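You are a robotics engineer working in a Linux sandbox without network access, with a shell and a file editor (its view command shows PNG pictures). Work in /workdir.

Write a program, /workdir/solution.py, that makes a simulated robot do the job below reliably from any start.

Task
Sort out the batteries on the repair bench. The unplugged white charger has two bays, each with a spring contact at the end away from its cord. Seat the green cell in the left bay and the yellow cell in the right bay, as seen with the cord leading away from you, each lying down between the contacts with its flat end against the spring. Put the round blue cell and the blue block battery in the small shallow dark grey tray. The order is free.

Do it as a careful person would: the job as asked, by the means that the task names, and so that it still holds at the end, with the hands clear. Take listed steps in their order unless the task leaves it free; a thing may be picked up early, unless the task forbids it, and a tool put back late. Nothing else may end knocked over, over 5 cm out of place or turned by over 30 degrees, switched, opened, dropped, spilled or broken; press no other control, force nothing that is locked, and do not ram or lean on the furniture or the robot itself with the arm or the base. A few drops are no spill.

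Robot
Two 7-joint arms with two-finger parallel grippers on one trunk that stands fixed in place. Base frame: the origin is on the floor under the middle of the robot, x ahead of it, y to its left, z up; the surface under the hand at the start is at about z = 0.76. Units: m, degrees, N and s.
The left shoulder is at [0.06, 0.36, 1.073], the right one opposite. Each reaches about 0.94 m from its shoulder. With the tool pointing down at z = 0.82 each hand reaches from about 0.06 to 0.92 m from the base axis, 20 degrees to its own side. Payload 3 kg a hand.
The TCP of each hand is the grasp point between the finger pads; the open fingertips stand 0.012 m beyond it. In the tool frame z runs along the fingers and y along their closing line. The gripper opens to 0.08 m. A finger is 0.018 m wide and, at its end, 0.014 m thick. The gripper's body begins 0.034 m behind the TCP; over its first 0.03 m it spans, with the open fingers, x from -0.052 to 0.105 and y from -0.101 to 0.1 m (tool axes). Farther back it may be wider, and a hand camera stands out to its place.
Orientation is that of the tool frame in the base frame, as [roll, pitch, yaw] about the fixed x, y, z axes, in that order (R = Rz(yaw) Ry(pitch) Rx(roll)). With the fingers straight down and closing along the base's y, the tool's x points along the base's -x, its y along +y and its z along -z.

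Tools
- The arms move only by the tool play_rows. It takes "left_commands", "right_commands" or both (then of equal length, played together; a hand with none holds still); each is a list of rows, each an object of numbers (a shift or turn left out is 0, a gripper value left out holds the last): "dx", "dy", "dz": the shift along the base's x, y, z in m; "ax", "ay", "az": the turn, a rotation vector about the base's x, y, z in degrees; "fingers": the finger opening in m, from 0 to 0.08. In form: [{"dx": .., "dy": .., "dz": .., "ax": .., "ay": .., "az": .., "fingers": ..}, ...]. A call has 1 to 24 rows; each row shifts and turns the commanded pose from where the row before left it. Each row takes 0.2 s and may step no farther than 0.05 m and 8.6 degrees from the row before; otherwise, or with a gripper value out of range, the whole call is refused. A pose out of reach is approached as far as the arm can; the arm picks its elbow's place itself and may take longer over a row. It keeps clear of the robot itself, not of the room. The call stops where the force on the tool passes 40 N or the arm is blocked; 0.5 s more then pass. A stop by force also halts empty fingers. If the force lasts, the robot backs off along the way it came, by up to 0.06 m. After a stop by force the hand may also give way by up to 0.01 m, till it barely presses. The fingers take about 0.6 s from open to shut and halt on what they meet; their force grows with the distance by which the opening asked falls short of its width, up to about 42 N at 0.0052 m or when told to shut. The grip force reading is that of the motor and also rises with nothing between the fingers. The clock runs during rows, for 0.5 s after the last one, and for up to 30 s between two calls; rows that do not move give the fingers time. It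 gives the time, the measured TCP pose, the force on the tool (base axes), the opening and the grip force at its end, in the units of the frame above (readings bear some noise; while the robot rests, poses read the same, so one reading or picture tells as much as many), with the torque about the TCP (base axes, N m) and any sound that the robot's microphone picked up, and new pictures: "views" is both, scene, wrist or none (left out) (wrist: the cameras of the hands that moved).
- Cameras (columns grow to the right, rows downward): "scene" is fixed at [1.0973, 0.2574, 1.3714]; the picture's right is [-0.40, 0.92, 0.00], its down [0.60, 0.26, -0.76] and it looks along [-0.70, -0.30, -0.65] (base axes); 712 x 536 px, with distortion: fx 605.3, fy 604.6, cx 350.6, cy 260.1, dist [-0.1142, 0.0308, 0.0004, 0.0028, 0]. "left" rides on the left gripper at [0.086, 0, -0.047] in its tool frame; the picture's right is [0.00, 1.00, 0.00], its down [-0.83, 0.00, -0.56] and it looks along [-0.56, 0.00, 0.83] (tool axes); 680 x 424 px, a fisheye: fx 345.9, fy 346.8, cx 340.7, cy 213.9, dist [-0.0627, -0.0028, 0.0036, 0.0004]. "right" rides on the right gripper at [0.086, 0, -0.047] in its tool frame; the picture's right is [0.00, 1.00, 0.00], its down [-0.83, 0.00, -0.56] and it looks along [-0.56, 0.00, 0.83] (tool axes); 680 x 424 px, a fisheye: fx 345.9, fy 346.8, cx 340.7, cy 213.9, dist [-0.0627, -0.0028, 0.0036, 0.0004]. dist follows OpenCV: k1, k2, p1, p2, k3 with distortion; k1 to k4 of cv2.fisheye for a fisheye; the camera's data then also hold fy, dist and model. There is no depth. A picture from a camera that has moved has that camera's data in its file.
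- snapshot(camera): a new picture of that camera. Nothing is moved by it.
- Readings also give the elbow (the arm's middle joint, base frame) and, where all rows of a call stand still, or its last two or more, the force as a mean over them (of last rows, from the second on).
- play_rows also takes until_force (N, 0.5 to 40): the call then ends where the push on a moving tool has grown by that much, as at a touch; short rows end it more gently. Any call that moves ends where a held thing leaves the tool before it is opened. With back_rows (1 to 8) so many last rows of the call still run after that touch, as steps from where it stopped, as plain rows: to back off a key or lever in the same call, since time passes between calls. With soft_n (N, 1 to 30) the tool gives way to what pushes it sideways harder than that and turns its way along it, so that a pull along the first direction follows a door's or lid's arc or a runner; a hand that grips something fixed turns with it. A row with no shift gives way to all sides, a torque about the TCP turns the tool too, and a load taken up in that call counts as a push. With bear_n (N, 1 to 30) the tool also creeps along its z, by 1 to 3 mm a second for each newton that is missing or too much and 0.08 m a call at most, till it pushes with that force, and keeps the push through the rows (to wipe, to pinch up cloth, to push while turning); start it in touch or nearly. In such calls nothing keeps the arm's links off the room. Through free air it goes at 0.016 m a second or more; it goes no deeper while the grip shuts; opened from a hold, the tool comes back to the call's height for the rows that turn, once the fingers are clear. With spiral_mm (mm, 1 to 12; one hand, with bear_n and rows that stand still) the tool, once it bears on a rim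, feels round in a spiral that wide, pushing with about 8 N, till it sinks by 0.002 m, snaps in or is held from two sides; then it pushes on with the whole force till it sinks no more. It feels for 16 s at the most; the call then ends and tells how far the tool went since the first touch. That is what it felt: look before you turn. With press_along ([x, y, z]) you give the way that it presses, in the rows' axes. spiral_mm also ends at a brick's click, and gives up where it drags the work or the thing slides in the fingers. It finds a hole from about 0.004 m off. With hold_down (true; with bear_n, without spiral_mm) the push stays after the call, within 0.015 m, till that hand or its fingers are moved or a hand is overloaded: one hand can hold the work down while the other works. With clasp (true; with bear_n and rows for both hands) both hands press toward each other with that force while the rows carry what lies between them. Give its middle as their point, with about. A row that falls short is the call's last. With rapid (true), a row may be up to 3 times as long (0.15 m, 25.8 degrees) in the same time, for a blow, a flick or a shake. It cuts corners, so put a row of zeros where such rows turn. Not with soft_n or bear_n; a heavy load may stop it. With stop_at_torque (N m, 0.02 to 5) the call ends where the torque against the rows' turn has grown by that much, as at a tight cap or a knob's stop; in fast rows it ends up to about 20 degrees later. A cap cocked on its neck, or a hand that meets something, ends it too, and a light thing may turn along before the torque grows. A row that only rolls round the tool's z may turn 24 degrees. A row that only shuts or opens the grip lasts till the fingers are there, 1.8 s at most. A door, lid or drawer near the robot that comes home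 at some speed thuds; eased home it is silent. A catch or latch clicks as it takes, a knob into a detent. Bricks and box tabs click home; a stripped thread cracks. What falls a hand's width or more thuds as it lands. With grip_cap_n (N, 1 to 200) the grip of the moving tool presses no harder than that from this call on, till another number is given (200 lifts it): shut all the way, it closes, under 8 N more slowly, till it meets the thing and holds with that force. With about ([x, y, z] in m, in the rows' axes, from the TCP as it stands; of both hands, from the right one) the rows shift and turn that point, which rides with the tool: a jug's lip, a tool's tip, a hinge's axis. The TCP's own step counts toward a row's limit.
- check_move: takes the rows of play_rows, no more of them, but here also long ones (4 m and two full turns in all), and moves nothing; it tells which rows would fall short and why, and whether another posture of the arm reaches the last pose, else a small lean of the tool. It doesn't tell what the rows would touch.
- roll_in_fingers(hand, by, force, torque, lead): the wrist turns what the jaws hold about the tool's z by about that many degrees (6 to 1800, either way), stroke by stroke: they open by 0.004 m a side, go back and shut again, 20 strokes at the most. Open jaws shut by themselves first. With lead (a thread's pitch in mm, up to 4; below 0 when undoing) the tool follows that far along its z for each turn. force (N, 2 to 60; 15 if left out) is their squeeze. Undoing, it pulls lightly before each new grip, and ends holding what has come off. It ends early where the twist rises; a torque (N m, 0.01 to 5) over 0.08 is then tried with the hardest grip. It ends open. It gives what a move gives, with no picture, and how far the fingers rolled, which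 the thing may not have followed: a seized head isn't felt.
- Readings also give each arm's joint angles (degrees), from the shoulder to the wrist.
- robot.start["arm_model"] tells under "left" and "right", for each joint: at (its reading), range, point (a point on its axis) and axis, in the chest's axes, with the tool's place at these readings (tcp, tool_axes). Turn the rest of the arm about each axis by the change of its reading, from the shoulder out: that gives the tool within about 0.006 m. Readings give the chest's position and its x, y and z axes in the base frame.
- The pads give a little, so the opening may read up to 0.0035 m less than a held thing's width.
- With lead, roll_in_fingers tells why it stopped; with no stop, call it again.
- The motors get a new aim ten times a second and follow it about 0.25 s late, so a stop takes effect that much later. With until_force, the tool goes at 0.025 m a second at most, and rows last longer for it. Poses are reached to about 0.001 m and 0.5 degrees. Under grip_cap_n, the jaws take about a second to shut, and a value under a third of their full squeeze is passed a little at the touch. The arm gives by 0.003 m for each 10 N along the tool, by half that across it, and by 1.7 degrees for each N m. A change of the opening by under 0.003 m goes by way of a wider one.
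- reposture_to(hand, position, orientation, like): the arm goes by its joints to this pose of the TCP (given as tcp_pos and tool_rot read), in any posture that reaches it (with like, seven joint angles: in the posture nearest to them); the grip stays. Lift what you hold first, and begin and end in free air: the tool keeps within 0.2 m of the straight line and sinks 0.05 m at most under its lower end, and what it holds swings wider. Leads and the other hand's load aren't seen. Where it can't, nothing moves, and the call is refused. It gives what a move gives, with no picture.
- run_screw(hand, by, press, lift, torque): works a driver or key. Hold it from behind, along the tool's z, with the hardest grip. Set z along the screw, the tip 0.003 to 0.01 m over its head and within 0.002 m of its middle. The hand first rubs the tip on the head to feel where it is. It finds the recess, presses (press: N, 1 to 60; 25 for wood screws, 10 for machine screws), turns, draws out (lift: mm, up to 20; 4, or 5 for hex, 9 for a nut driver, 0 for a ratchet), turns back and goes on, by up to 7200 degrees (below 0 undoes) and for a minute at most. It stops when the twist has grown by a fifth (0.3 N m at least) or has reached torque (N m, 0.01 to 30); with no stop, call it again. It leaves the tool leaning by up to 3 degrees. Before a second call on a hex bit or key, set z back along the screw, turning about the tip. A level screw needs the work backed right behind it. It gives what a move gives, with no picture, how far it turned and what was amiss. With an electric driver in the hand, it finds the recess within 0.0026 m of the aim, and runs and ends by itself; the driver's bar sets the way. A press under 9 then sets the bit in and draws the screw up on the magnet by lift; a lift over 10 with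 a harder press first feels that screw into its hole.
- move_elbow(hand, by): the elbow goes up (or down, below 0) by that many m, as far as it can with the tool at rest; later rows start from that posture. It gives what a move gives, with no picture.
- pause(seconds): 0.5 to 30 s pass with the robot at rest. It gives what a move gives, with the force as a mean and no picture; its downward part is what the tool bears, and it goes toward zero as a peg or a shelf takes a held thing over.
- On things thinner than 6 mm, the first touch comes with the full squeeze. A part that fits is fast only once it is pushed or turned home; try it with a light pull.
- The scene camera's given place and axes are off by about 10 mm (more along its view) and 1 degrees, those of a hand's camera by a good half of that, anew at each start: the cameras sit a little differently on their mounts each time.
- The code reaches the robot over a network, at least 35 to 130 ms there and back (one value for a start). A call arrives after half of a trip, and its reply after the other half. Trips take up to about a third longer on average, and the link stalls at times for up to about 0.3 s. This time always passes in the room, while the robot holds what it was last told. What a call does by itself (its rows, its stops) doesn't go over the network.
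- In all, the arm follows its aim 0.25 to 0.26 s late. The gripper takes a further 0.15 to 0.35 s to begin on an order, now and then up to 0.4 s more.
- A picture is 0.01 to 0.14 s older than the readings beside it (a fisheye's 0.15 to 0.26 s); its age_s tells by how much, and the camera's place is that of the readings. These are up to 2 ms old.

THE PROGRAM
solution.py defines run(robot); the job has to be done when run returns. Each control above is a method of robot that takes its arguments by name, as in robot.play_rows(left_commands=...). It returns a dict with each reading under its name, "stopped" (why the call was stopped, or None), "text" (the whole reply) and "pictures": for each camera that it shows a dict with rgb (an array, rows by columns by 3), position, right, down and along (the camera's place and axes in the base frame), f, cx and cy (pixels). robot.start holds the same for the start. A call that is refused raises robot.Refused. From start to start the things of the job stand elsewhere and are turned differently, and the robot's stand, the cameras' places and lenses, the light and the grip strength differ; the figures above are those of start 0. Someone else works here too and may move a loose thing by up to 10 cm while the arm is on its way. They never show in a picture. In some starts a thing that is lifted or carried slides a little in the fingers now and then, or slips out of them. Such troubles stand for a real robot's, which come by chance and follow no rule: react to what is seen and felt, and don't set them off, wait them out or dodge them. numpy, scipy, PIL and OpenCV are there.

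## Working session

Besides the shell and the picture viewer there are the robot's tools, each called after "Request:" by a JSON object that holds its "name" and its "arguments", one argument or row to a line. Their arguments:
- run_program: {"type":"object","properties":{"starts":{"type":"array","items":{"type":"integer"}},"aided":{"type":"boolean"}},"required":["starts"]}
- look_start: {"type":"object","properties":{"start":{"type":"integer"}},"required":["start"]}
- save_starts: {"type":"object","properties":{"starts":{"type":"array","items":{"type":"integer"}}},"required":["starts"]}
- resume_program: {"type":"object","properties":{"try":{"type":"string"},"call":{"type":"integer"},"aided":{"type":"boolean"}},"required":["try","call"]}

Start 0 reads:
time: 0.0
left_tcp_pos: [0.5047, 0.2828, 1.0081]
left_tool_rot: [-180.0, 0.0, -180.0]
left_ft_force: [-0.2, 0.7, -0.4]
left_wrist_torque: [0.03, 0.01, -0.01]
left_grip_width: 0.0798
left_gripper_force: 0.1
left_joint angles: [5.2, -11.8, 4.6, 141.9, 1.2, 49.9, 8.9]
left_elbow: [0.0747, 0.3513, 1.3989]
right_tcp_pos: [0.6473, -0.2527, 1.0045]
right_tool_rot: [-180.0, 0.0, 180.0]
right_ft_force: [0.0, 0.0, 1.5]
right_wrist_torque: [-0.02, 0.05, -0.02]
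right_grip_width: 0.0801
right_gripper_force: 0.0
right_joint angles: [5.6, 12.2, 5.0, 112.9, -1.3, 55.0, 11.3]
right_elbow: [0.206, -0.3387, 1.3652]
chest position: [-0.0, -0.0, 1.0728]
chest axes: [[1.0, -0.0002, 0.0], [0.0002, 1.0, 0.0], [0.0, 0.0, 1.0]]
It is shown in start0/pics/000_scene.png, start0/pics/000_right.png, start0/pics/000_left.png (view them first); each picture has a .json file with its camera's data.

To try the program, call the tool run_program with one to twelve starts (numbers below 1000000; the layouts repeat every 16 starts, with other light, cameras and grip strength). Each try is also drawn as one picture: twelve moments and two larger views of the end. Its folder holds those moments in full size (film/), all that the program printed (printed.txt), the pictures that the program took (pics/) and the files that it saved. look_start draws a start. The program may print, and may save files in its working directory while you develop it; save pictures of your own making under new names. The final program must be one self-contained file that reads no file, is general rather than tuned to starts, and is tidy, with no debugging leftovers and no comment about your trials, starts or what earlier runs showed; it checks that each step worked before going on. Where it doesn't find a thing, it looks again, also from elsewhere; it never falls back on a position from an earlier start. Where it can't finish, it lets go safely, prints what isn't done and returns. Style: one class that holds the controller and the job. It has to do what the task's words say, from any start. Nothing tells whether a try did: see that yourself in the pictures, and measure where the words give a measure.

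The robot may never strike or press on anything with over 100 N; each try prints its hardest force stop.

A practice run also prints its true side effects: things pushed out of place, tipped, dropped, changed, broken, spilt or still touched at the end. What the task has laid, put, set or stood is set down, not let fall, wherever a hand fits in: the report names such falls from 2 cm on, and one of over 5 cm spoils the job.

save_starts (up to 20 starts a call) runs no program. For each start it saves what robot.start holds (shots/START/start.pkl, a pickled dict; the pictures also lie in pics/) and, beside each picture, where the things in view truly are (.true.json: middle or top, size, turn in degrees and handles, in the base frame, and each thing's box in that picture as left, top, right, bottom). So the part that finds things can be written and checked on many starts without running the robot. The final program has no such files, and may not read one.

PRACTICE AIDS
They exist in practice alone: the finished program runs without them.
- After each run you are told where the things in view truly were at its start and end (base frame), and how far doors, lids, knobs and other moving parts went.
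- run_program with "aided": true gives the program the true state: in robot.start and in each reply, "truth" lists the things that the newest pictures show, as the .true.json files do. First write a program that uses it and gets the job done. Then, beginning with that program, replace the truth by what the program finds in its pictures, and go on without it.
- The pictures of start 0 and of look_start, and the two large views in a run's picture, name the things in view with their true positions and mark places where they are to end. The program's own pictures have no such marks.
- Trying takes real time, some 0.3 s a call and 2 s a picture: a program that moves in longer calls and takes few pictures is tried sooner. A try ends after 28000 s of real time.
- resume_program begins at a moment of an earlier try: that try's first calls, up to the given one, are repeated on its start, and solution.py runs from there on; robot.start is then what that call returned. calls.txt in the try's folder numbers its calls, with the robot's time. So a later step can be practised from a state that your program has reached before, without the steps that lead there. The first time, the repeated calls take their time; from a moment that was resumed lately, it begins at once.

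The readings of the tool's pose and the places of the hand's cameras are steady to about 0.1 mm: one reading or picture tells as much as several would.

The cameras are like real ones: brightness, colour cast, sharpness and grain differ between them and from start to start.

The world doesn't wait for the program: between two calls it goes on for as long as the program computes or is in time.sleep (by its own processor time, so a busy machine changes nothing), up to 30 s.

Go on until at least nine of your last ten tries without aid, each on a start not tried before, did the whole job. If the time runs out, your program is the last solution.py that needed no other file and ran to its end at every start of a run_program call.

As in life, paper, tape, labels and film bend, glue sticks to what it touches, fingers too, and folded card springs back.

```bash
cd /workdir && ls -laR . | head -50 && cat start0/pics/*.json && nproc && free -g && python3 --version
```

```text
.:
total 16
drwxr-xr-x  4 agent agent 4096 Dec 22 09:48 .
drwxr-xr-x 22 root  root  4096 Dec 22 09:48 ..
drwxr-xr-x  2 agent agent 4096 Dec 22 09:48 pics
drwxr-xr-x  3 agent agent 4096 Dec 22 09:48 start0

./pics:
total 8
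drwxr-xr-x 2 agent agent 4096 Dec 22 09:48 .
drwxr-xr-x 4 agent agent 4096 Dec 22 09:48 ..

./start0:
total 12
drwxr-xr-x 3 agent agent 4096 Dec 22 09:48 .
drwxr-xr-x 4 agent agent 4096 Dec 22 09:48 ..
drwxr-xr-x 2 agent agent 4096 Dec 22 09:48 pics

./start0/pics:
total 1244
drwxr-xr-x 2 agent agent   4096 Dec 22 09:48 .
drwxr-xr-x 3 agent agent   4096 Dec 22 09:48 ..
-rw-r--r-- 1 agent agent    272 Jan  1  1970 000_left.json
-rw-r--r-- 1 agent agent 354035 Jan  1  1970 000_left.png
-rw-r--r-- 1 agent agent    271 Jan  1  1970 000_right.json
-rw-r--r-- 1 agent agent 372580 Jan  1  1970 000_right.png
-rw-r--r-- 1 agent agent    272 Jan  1  1970 000_scene.json
-rw-r--r-- 1 agent agent 520864 Jan  1  1970 000_scene.png
{"position": [0.4194, 0.2828, 1.0549], "right": [0.0011, 1.0, 0.0001], "down": [0.8277, -0.001, 0.5611], "along": [0.5611, -0.0004, -0.8277], "f": 345.9, "cx": 340.7, "cy": 213.9, "fy": 346.8, "dist": [-0.0627, -0.0028, 0.0036, 0.0004], "model": "fisheye", "age_s": 0.236}{"position": [0.562, -0.2527, 1.0512], "right": [0.0012, 1.0, 0.0002], "down": [0.8277, -0.0012, 0.5611], "along": [0.5611, -0.0004, -0.8277], "f": 345.9, "cx": 340.7, "cy": 213.9, "fy": 346.8, "dist": [-0.0627, -0.0028, 0.0036, 0.0004], "model": "fisheye", "age_s": 0.2}{"position": [1.0973, 0.2574, 1.3714], "right": [-0.4011, 0.916, 0.0], "down": [0.596, 0.261, -0.7594], "along": [-0.6956, -0.3046, -0.6506], "f": 605.3, "cx": 350.6, "cy": 260.1, "fy": 604.6, "dist": [-0.1142, 0.0308, 0.0004, 0.0028, 0], "model": "radial", "age_s": 0.07}2
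               total        used        free      shared  buff/cache   available
Mem:               3           0           3           0           0           3
Swap:              0           0           0
Python 3.13.15
```

View /workdir/start0/pics/000_scene.png

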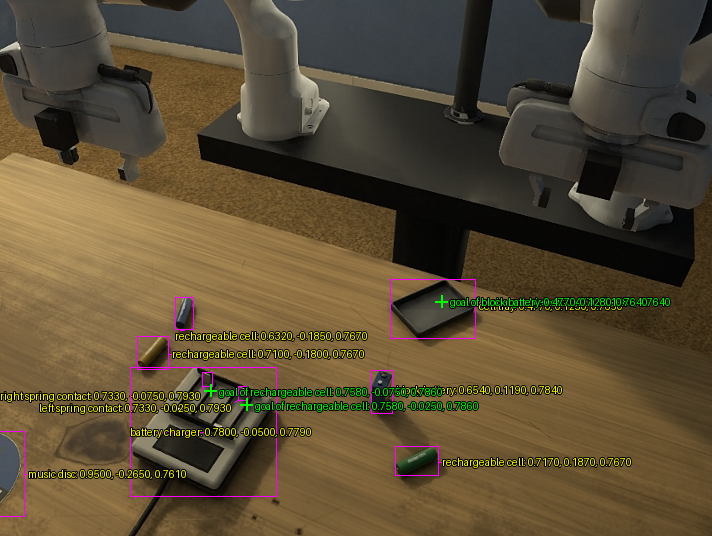

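View /workdir/start0/pics/000_right.png

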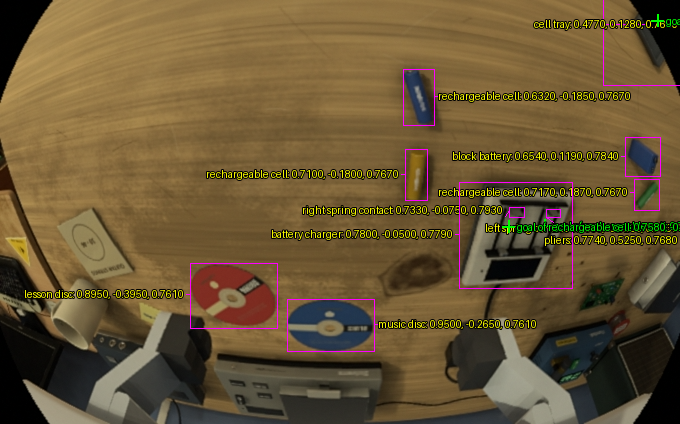

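View /workdir/start0/pics/000_left.png

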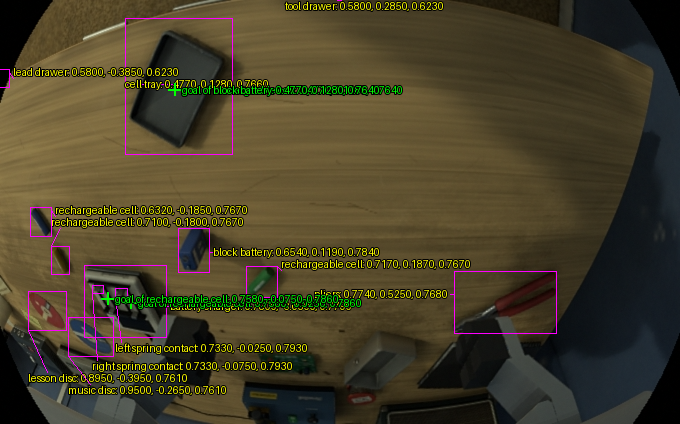

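Request:
{"name": "save_starts", "arguments": {
  "starts": [0,1,2,3,4,5,6,7,8,9,10,11,12,13,14,15]
}}

```text
shots/0: start.pkl, pics/000_scene.true.json, pics/000_right.true.json, pics/000_left.true.json
shots/1: start.pkl, pics/000_scene.true.json, pics/000_right.true.json, pics/000_left.true.json
shots/2: start.pkl, pics/000_scene.true.json, pics/000_right.true.json, pics/000_left.true.json
shots/3: start.pkl, pics/000_scene.true.json, pics/000_right.true.json, pics/000_left.true.json
shots/4: start.pkl, pics/000_scene.true.json, pics/000_right.true.json, pics/000_left.true.json
shots/5: start.pkl, pics/000_scene.true.json, pics/000_right.true.json, pics/000_left.true.json
shots/6: start.pkl, pics/000_scene.true.json, pics/000_right.true.json, pics/000_left.true.json
shots/7: start.pkl, pics/000_scene.true.json, pics/000_right.true.json, pics/000_left.true.json
shots/8: start.pkl, pics/000_scene.true.json, pics/000_right.true.json, pics/000_left.true.json
shots/9: start.pkl, pics/000_scene.true.json, pics/000_right.true.json, pics/000_left.true.json
shots/10: start.pkl, pics/000_scene.true.json, pics/000_right.true.json, pics/000_left.true.json
shots/11: start.pkl, pics/000_scene.true.json, pics/000_right.true.json, pics/000_left.true.json
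shots/12: start.pkl, pics/000_scene.true.json, pics/000_right.true.json, pics/000_left.true.json
shots/13: start.pkl, pics/000_scene.true.json, pics/000_right.true.json, pics/000_left.true.json
shots/14: start.pkl, pics/000_scene.true.json, pics/000_right.true.json, pics/000_left.true.json
shots/15: start.pkl, pics/000_scene.true.json, pics/000_right.true.json, pics/000_left.true.json
```

```bash
cd /workdir && ls shots/0/pics && cat shots/0/pics/000_scene.true.json && echo && cat shots/0/pics/000_right.true.json && python3 -c "
import pickle
d=pickle.load(open('shots/0/start.pkl','rb'))
for k,v in d.items():
    if k=='pictures':
        for c,p in v.items(): print(c,{a:(b if a!='rgb' else b.shape) for a,b in p.items()})
    else: print(k,':',v)
"; pip list 2>/dev/null; which gcc g++ cc
```

```text
000_left.json
000_left.png
000_left.true.json
000_right.json
000_right.png
000_right.true.json
000_scene.json
000_scene.png
000_scene.true.json
{"time_s": 0.0, "things": [{"name": "rechargeable cell", "centre": [0.717, 0.187, 0.767], "size": [0.014, 0.05, 0.014], "yaw": -129.0, "tilt": 0, "foot_top_z": [0.76, 0.774], "box": [395, 446, 438, 475]}, {"name": "left charger bay", "top": [0.758, -0.025, 0.786], "size": [0.019, 0.054], "yaw": -90.0}, {"name": "rechargeable cell", "centre": [0.71, -0.18, 0.767], "size": [0.014, 0.05, 0.014], "yaw": -90.0, "tilt": 0, "foot_top_z": [0.76, 0.774], "box": [137, 336, 168, 369]}, {"name": "right charger bay", "top": [0.758, -0.075, 0.786], "size": [0.019, 0.054], "yaw": -90.0}, {"name": "rechargeable cell", "centre": [0.632, -0.185, 0.767], "size": [0.014, 0.05, 0.014], "yaw": 111.0, "tilt": 0, "foot_top_z": [0.76, 0.774], "box": [175, 297, 193, 329]}, {"name": "cell tray", "top": [0.477, 0.128, 0.764], "size": [0.094, 0.064], "yaw": -35.0},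 {"name": "block battery", "centre": [0.654, 0.119, 0.784], "size": [0.026, 0.018, 0.048], "yaw": -179.0, "tilt": 0, "foot_top_z": [0.76, 0.808], "box": [371, 370, 392, 413]}, {"name": "right spring contact", "centre": [0.733, -0.075, 0.793], "moves": "slides", "axis": [-1.0, 0.0, 0.0], "now": -0.0, "shut_open": [0.0, 0.005], "box": [202, 372, 212, 386]}, {"name": "cell tray", "centre": [0.477, 0.128, 0.766], "size": [0.1, 0.07, 0.012], "yaw": -35.0, "tilt": 0, "foot_top_z": [0.76, 0.772], "box": [390, 279, 475, 338]}, {"name": "left spring contact", "centre": [0.733, -0.025, 0.793], "moves": "slides", "axis": [-1.0, 0.0, 0.0], "now": -0.0, "shut_open": [0.0, 0.005], "box": [238, 386, 247, 400]}, {"name": "battery charger", "centre": [0.78, -0.05, 0.779], "size": [0.115, 0.13, 0.038], "yaw": -90.0, "tilt": 0, "foot_top_z": [0.76, 0.797], "box": [130, 367, 276, 496]}, {"name": "lesson disc", "centre": [0.895, -0.395, 0.761], "size": [0.12, 0.12, 0.001], "yaw": -50.0, "tilt": 0, "foot_top_z": [0.76, 0.761]}, {"name": "music disc", "centre": [0.95, -0.265, 0.761], "size": [0.12, 0.12, 0.001], "yaw": -90.0, "tilt": 0, "foot_top_z": [0.76, 0.761], "box": [-18, 431, 24, 516]}, {"name": "tool drawer", "centre": [0.58, 0.285, 0.623], "handles": [[0.382, 0.285, 0.66]], "moves": "slides", "axis": [-1.0, 0.0, 0.0], "now": 0.0, "shut_open": [0.0, 0.32]}, {"name": "lead drawer", "centre": [0.58, -0.385, 0.623], "handles": [[0.382, -0.385, 0.66]], "moves": "slides", "axis": [-1.0, 0.0, 0.0], "now": 0.0, "shut_open": [0.0, 0.32]}, {"name": "pliers", "centre": [0.774, 0.525, 0.768], "size": [0.173, 0.04, 0.016], "yaw": -62.0, "tilt": 1, "foot_top_z": [0.758, 0.777], "handles": [[0.762, 0.565, 0.767]]}]}
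{"time_s": 0.0, "things": [{"name": "rechargeable cell", "centre": [0.717, 0.187, 0.767], "size": [0.014, 0.05, 0.014], "yaw": -129.0, "tilt": 0, "foot_top_z": [0.76, 0.774], "box": [634, 179, 659, 210]}, {"name": "left charger bay", "top": [0.758, -0.025, 0.786], "size": [0.019, 0.054], "yaw": -90.0}, {"name": "rechargeable cell", "centre": [0.71, -0.18, 0.767], "size": [0.014, 0.05, 0.014], "yaw": -90.0, "tilt": 0, "foot_top_z": [0.76, 0.774], "box": [405, 149, 427, 200]}, {"name": "right charger bay", "top": [0.758, -0.075, 0.786], "size": [0.019, 0.054], "yaw": -90.0}, {"name": "rechargeable cell", "centre": [0.632, -0.185, 0.767], "size": [0.014, 0.05, 0.014], "yaw": 111.0, "tilt": 0, "foot_top_z": [0.76, 0.774], "box": [403, 69, 434, 125]}, {"name": "cell tray", "top": [0.477, 0.128, 0.764], "size": [0.094, 0.064], "yaw": -35.0}, {"name": "block battery", "centre": [0.654, 0.119, 0.784], "size": [0.026, 0.018, 0.048], "yaw": -179.0, "tilt": 0, "foot_top_z": [0.76, 0.808], "box": [625, 137, 660, 176]}, {"name": "right spring contact", "centre": [0.733, -0.075, 0.793], "moves": "slides", "axis": [-1.0, 0.0, 0.0], "now": -0.0, "shut_open": [0.0, 0.005], "box": [509, 207, 524, 217]}, {"name": "cell tray", "centre": [0.477, 0.128, 0.766], "size": [0.1, 0.07, 0.012], "yaw": -35.0, "tilt": 0, "foot_top_z": [0.76, 0.772], "box": [603, -41, 687, 85]}, {"name": "left spring contact", "centre": [0.733, -0.025, 0.793], "moves": "slides", "axis": [-1.0, 0.0, 0.0], "now": -0.0, "shut_open": [0.0, 0.005], "box": [546, 209, 560, 217]}, {"name": "battery charger", "centre": [0.78, -0.05, 0.779], "size": [0.115, 0.13, 0.038], "yaw": -90.0, "tilt": 0, "foot_top_z": [0.76, 0.797], "box": [459, 182, 572, 288]}, {"name": "lesson disc", "centre": [0.895, -0.395, 0.761], "size": [0.12, 0.12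, 0.001], "yaw": -50.0, "tilt": 0, "foot_top_z": [0.76, 0.761], "box": [190, 263, 277, 328]}, {"name": "music disc", "centre": [0.95, -0.265, 0.761], "size": [0.12, 0.12, 0.001], "yaw": -90.0, "tilt": 0, "foot_top_z": [0.76, 0.761], "box": [287, 299, 374, 351]}, {"name": "tool drawer", "centre": [0.58, 0.285, 0.623], "handles": [[0.382, 0.285, 0.66]], "moves": "slides", "axis": [-1.0, 0.0, 0.0], "now": 0.0, "shut_open": [0.0, 0.32]}, {"name": "lead drawer", "centre": [0.58, -0.385, 0.623], "handles": [[0.382, -0.385, 0.66]], "moves": "slides", "axis": [-1.0, 0.0, 0.0], "now": 0.0, "shut_open": [0.0, 0.32]}, {"name": "pliers", "centre": [0.774, 0.525, 0.768], "size": [0.173, 0.04, 0.016], "yaw": -62.0, "tilt": 1, "foot_top_z": [0.758, 0.777], "handles": [[0.762, 0.565, 0.767]], "box": [685, 222, 703, 249]}]}stopped : None
text : time: 0.0
left_tcp_pos: [0.5047, 0.2828, 1.0081]
left_tool_rot: [-180.0, 0.0, -180.0]
left_ft_force: [-0.2, 0.7, -0.4]
left_wrist_torque: [0.03, 0.01, -0.01]
left_grip_width: 0.0798
left_gripper_force: 0.1
left_joint angles: [5.2, -11.8, 4.6, 141.9, 1.2, 49.9, 8.9]
left_elbow: [0.0747, 0.3513, 1.3989]
right_tcp_pos: [0.6473, -0.2527, 1.0045]
right_tool_rot: [-180.0, 0.0, 180.0]
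right_ft_force: [0.0, 0.0, 1.5]
right_wrist_torque: [-0.02, 0.05, -0.02]
right_grip_width: 0.0801
right_gripper_force: 0.0
right_joint angles: [5.6, 12.2, 5.0, 112.9, -1.3, 55.0, 11.3]
right_elbow: [0.206, -0.3387, 1.3652]
chest position: [-0.0, -0.0, 1.0728]
chest axes: [[1.0, -0.0002, 0.0], [0.0002, 1.0, 0.0], [0.0, 0.0, 1.0]]
time : 0.0
left_tcp_pos : [0.5047, 0.2828, 1.0081]
left_tool_rot : [-180.0, 0.0, -180.0]
left_ft_force : [-0.2, 0.7, -0.4]
left_wrist_torque : [0.03, 0.01, -0.01]
left_grip_width : 0.0798
left_gripper_force : 0.1
left_joint angles : [5.2, -11.8, 4.6, 141.9, 1.2, 49.9, 8.9]
left_elbow : [0.0747, 0.3513, 1.3989]
right_tcp_pos : [0.6473, -0.2527, 1.0045]
right_tool_rot : [-180.0, 0.0, 180.0]
right_ft_force : [0.0, 0.0, 1.5]
right_wrist_torque : [-0.02, 0.05, -0.02]
right_grip_width : 0.0801
right_gripper_force : 0.0
right_joint angles : [5.6, 12.2, 5.0, 112.9, -1.3, 55.0, 11.3]
right_elbow : [0.206, -0.3387, 1.3652]
chest position : [-0.0, -0.0, 1.0728]
chest axes : [[1.0, -0.0002, 0.0], [0.0002, 1.0, 0.0], [0.0, 0.0, 1.0]]
scene {'position': array([1.0973, 0.2574, 1.3714]), 'right': array([-0.4011,  0.916 ,  0.    ]), 'down': array([ 0.596 ,  0.261 , -0.7594]), 'along': array([-0.6956, -0.3046, -0.6506]), 'f': 605.3, 'cx': 350.6, 'cy': 260.1, 'fy': 604.6, 'dist': array([-0.1142,  0.0308,  0.0004,  0.0028,  0.    ]), 'model': 'radial', 'age_s': 0.07, 'rgb': (536, 712, 3)}
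right {'position': array([ 0.562 , -0.2527,  1.0512]), 'right': array([1.2e-03, 1.0e+00, 2.0e-04]), 'down': array([ 0.8277, -0.0012,  0.5611]), 'along': array([ 5.611e-01, -4.000e-04, -8.277e-01]), 'f': 345.9, 'cx': 340.7, 'cy': 213.9, 'fy': 346.8, 'dist': array([-0.0627, -0.0028,  0.0036,  0.0004]), 'model': 'fisheye', 'age_s': 0.2, 'rgb': (424, 680, 3)}
left {'position': array([0.4194, 0.2828, 1.0549]), 'right': array([1.1e-03, 1.0e+00, 1.0e-04]), 'down': array([ 0.8277, -0.001 ,  0.5611]), 'along': array([ 5.611e-01, -4.000e-04, -8.277e-01]), 'f': 345.9, 'cx': 340.7, 'cy': 213.9, 'fy': 346.8, 'dist': array([-0.0627, -0.0028,  0.0036,  0.0004]), 'model': 'fisheye', 'age_s': 0.236, 'rgb': (424, 680, 3)}
arm_model : {'left': {'at': [5.24, -11.81, 4.57, 141.87, 1.22, 49.91, 8.91], 'range': [[-164.0, 164.0], [-99.0, 99.0], [-164.0, 164.0], [6.0, 174.0], [-164.0, 164.0], [-33.0, 179.0], [-209.0, 119.0]], 'point': [[0.06, 0.36, 0.0], [0.06, 0.36, 0.0], [-0.0044, 0.3659, 0.3093], [0.0752, 0.352, 0.3261], [0.4176, 0.2965, 0.142], [0.4176, 0.2965, 0.142], [0.5045, 0.2828, 0.035]], 'axis': [[0.0, 0.0, -1.0], [0.0913, 0.9958, 0.0], [0.2038, -0.0187, -0.9788], [0.1686, 0.9856, 0.0163], [-0.7558, 0.1186, 0.6439], [0.155, 0.9879, -0.0001], [0.0, 0.0001, 1.0]], 'slides': [False, False, False, False, False, False, False], 'tcp': [0.5045, 0.2828, -0.065], 'tool_axes': [[-1.0, 0.0002, 0.0], [0.0002, 1.0, -0.0001], [0.0, -0.0001, -1.0]]}, 'right': {'at': [5.61, 12.23, 5.01, 112.86, -1.29, 54.97, 11.26], 'range': [[-164.0, 164.0], [-99.0, 99.0], [-164.0, 164.0], [6.0, 174.0], [-164.0, 164.0], [-33.0, 179.0], [-209.0, 119.0]], 'point': [[0.06, -0.36, 0.0], [0.06, -0.36, 0.0], [0.1266, -0.3535, 0.3088], [0.2058, -0.3384, 0.2914], [0.561, -0.2697, 0.1385], [0.561, -0.2697, 0.1385], [0.6473,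 -0.2525, 0.0315]], 'axis': [[0.0, 0.0, 1.0], [-0.0978, 0.9952, 0.0], [0.2108, 0.0207, 0.9773], [-0.1823, 0.9831, 0.0185], [0.8031, 0.1597, -0.5741], [-0.195, 0.9808, 0.0], [-0.0001, 0.0, -1.0]], 'slides': [False, False, False, False, False, False, False], 'tcp': [0.6473, -0.2525, -0.0685], 'tool_axes': [[-1.0, 0.0002, 0.0001], [0.0002, 1.0, 0.0], [-0.0001, 0.0, -1.0]]}}which: no gcc in (/usr/local/sbin:/usr/local/bin:/usr/sbin:/usr/bin:/sbin:/bin)
which: no g++ in (/usr/local/sbin:/usr/local/bin:/usr/sbin:/usr/bin:/sbin:/bin)
which: no cc in (/usr/local/sbin:/usr/local/bin:/usr/sbin:/usr/bin:/sbin:/bin)
```

```bash
cd /workdir && mkdir -p v && python3 -c "
from PIL import Image
for g in range(4):
    im=Image.new('RGB',(712*2,536*2))
    for i in range(4):
        im.paste(Image.open(f'shots/{g*4+i}/pics/000_scene.png'),((i%2)*712,(i//2)*536))
    im.save(f'v/sc{g}.png')
"
```

```text
(no output)
```

View /workdir/v/sc0.png

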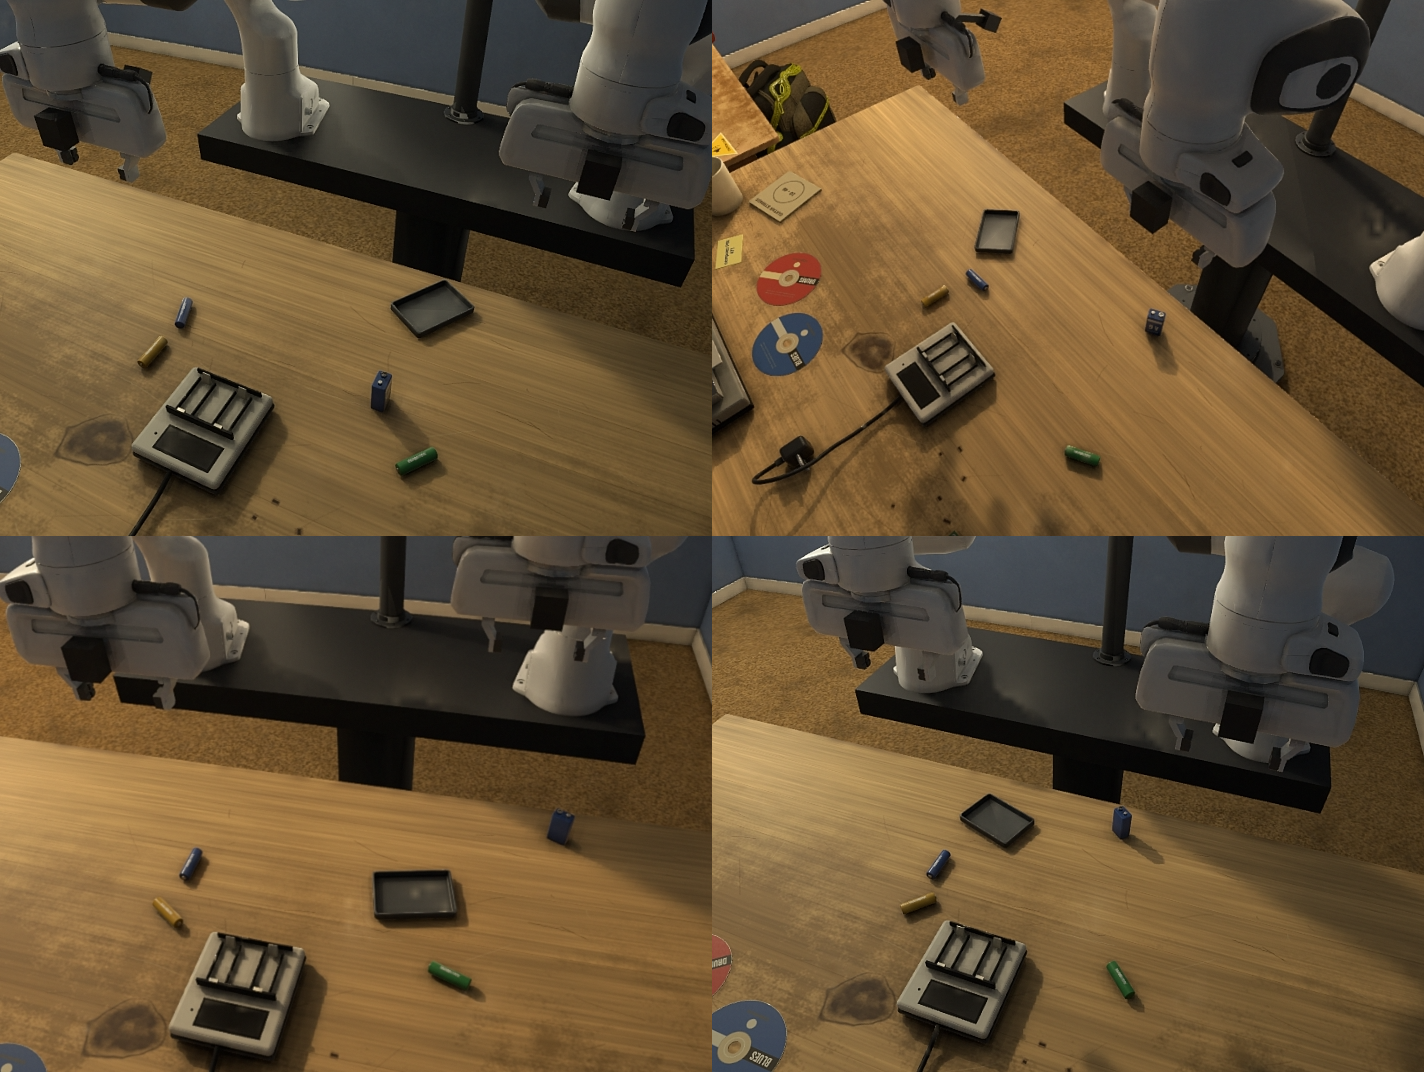

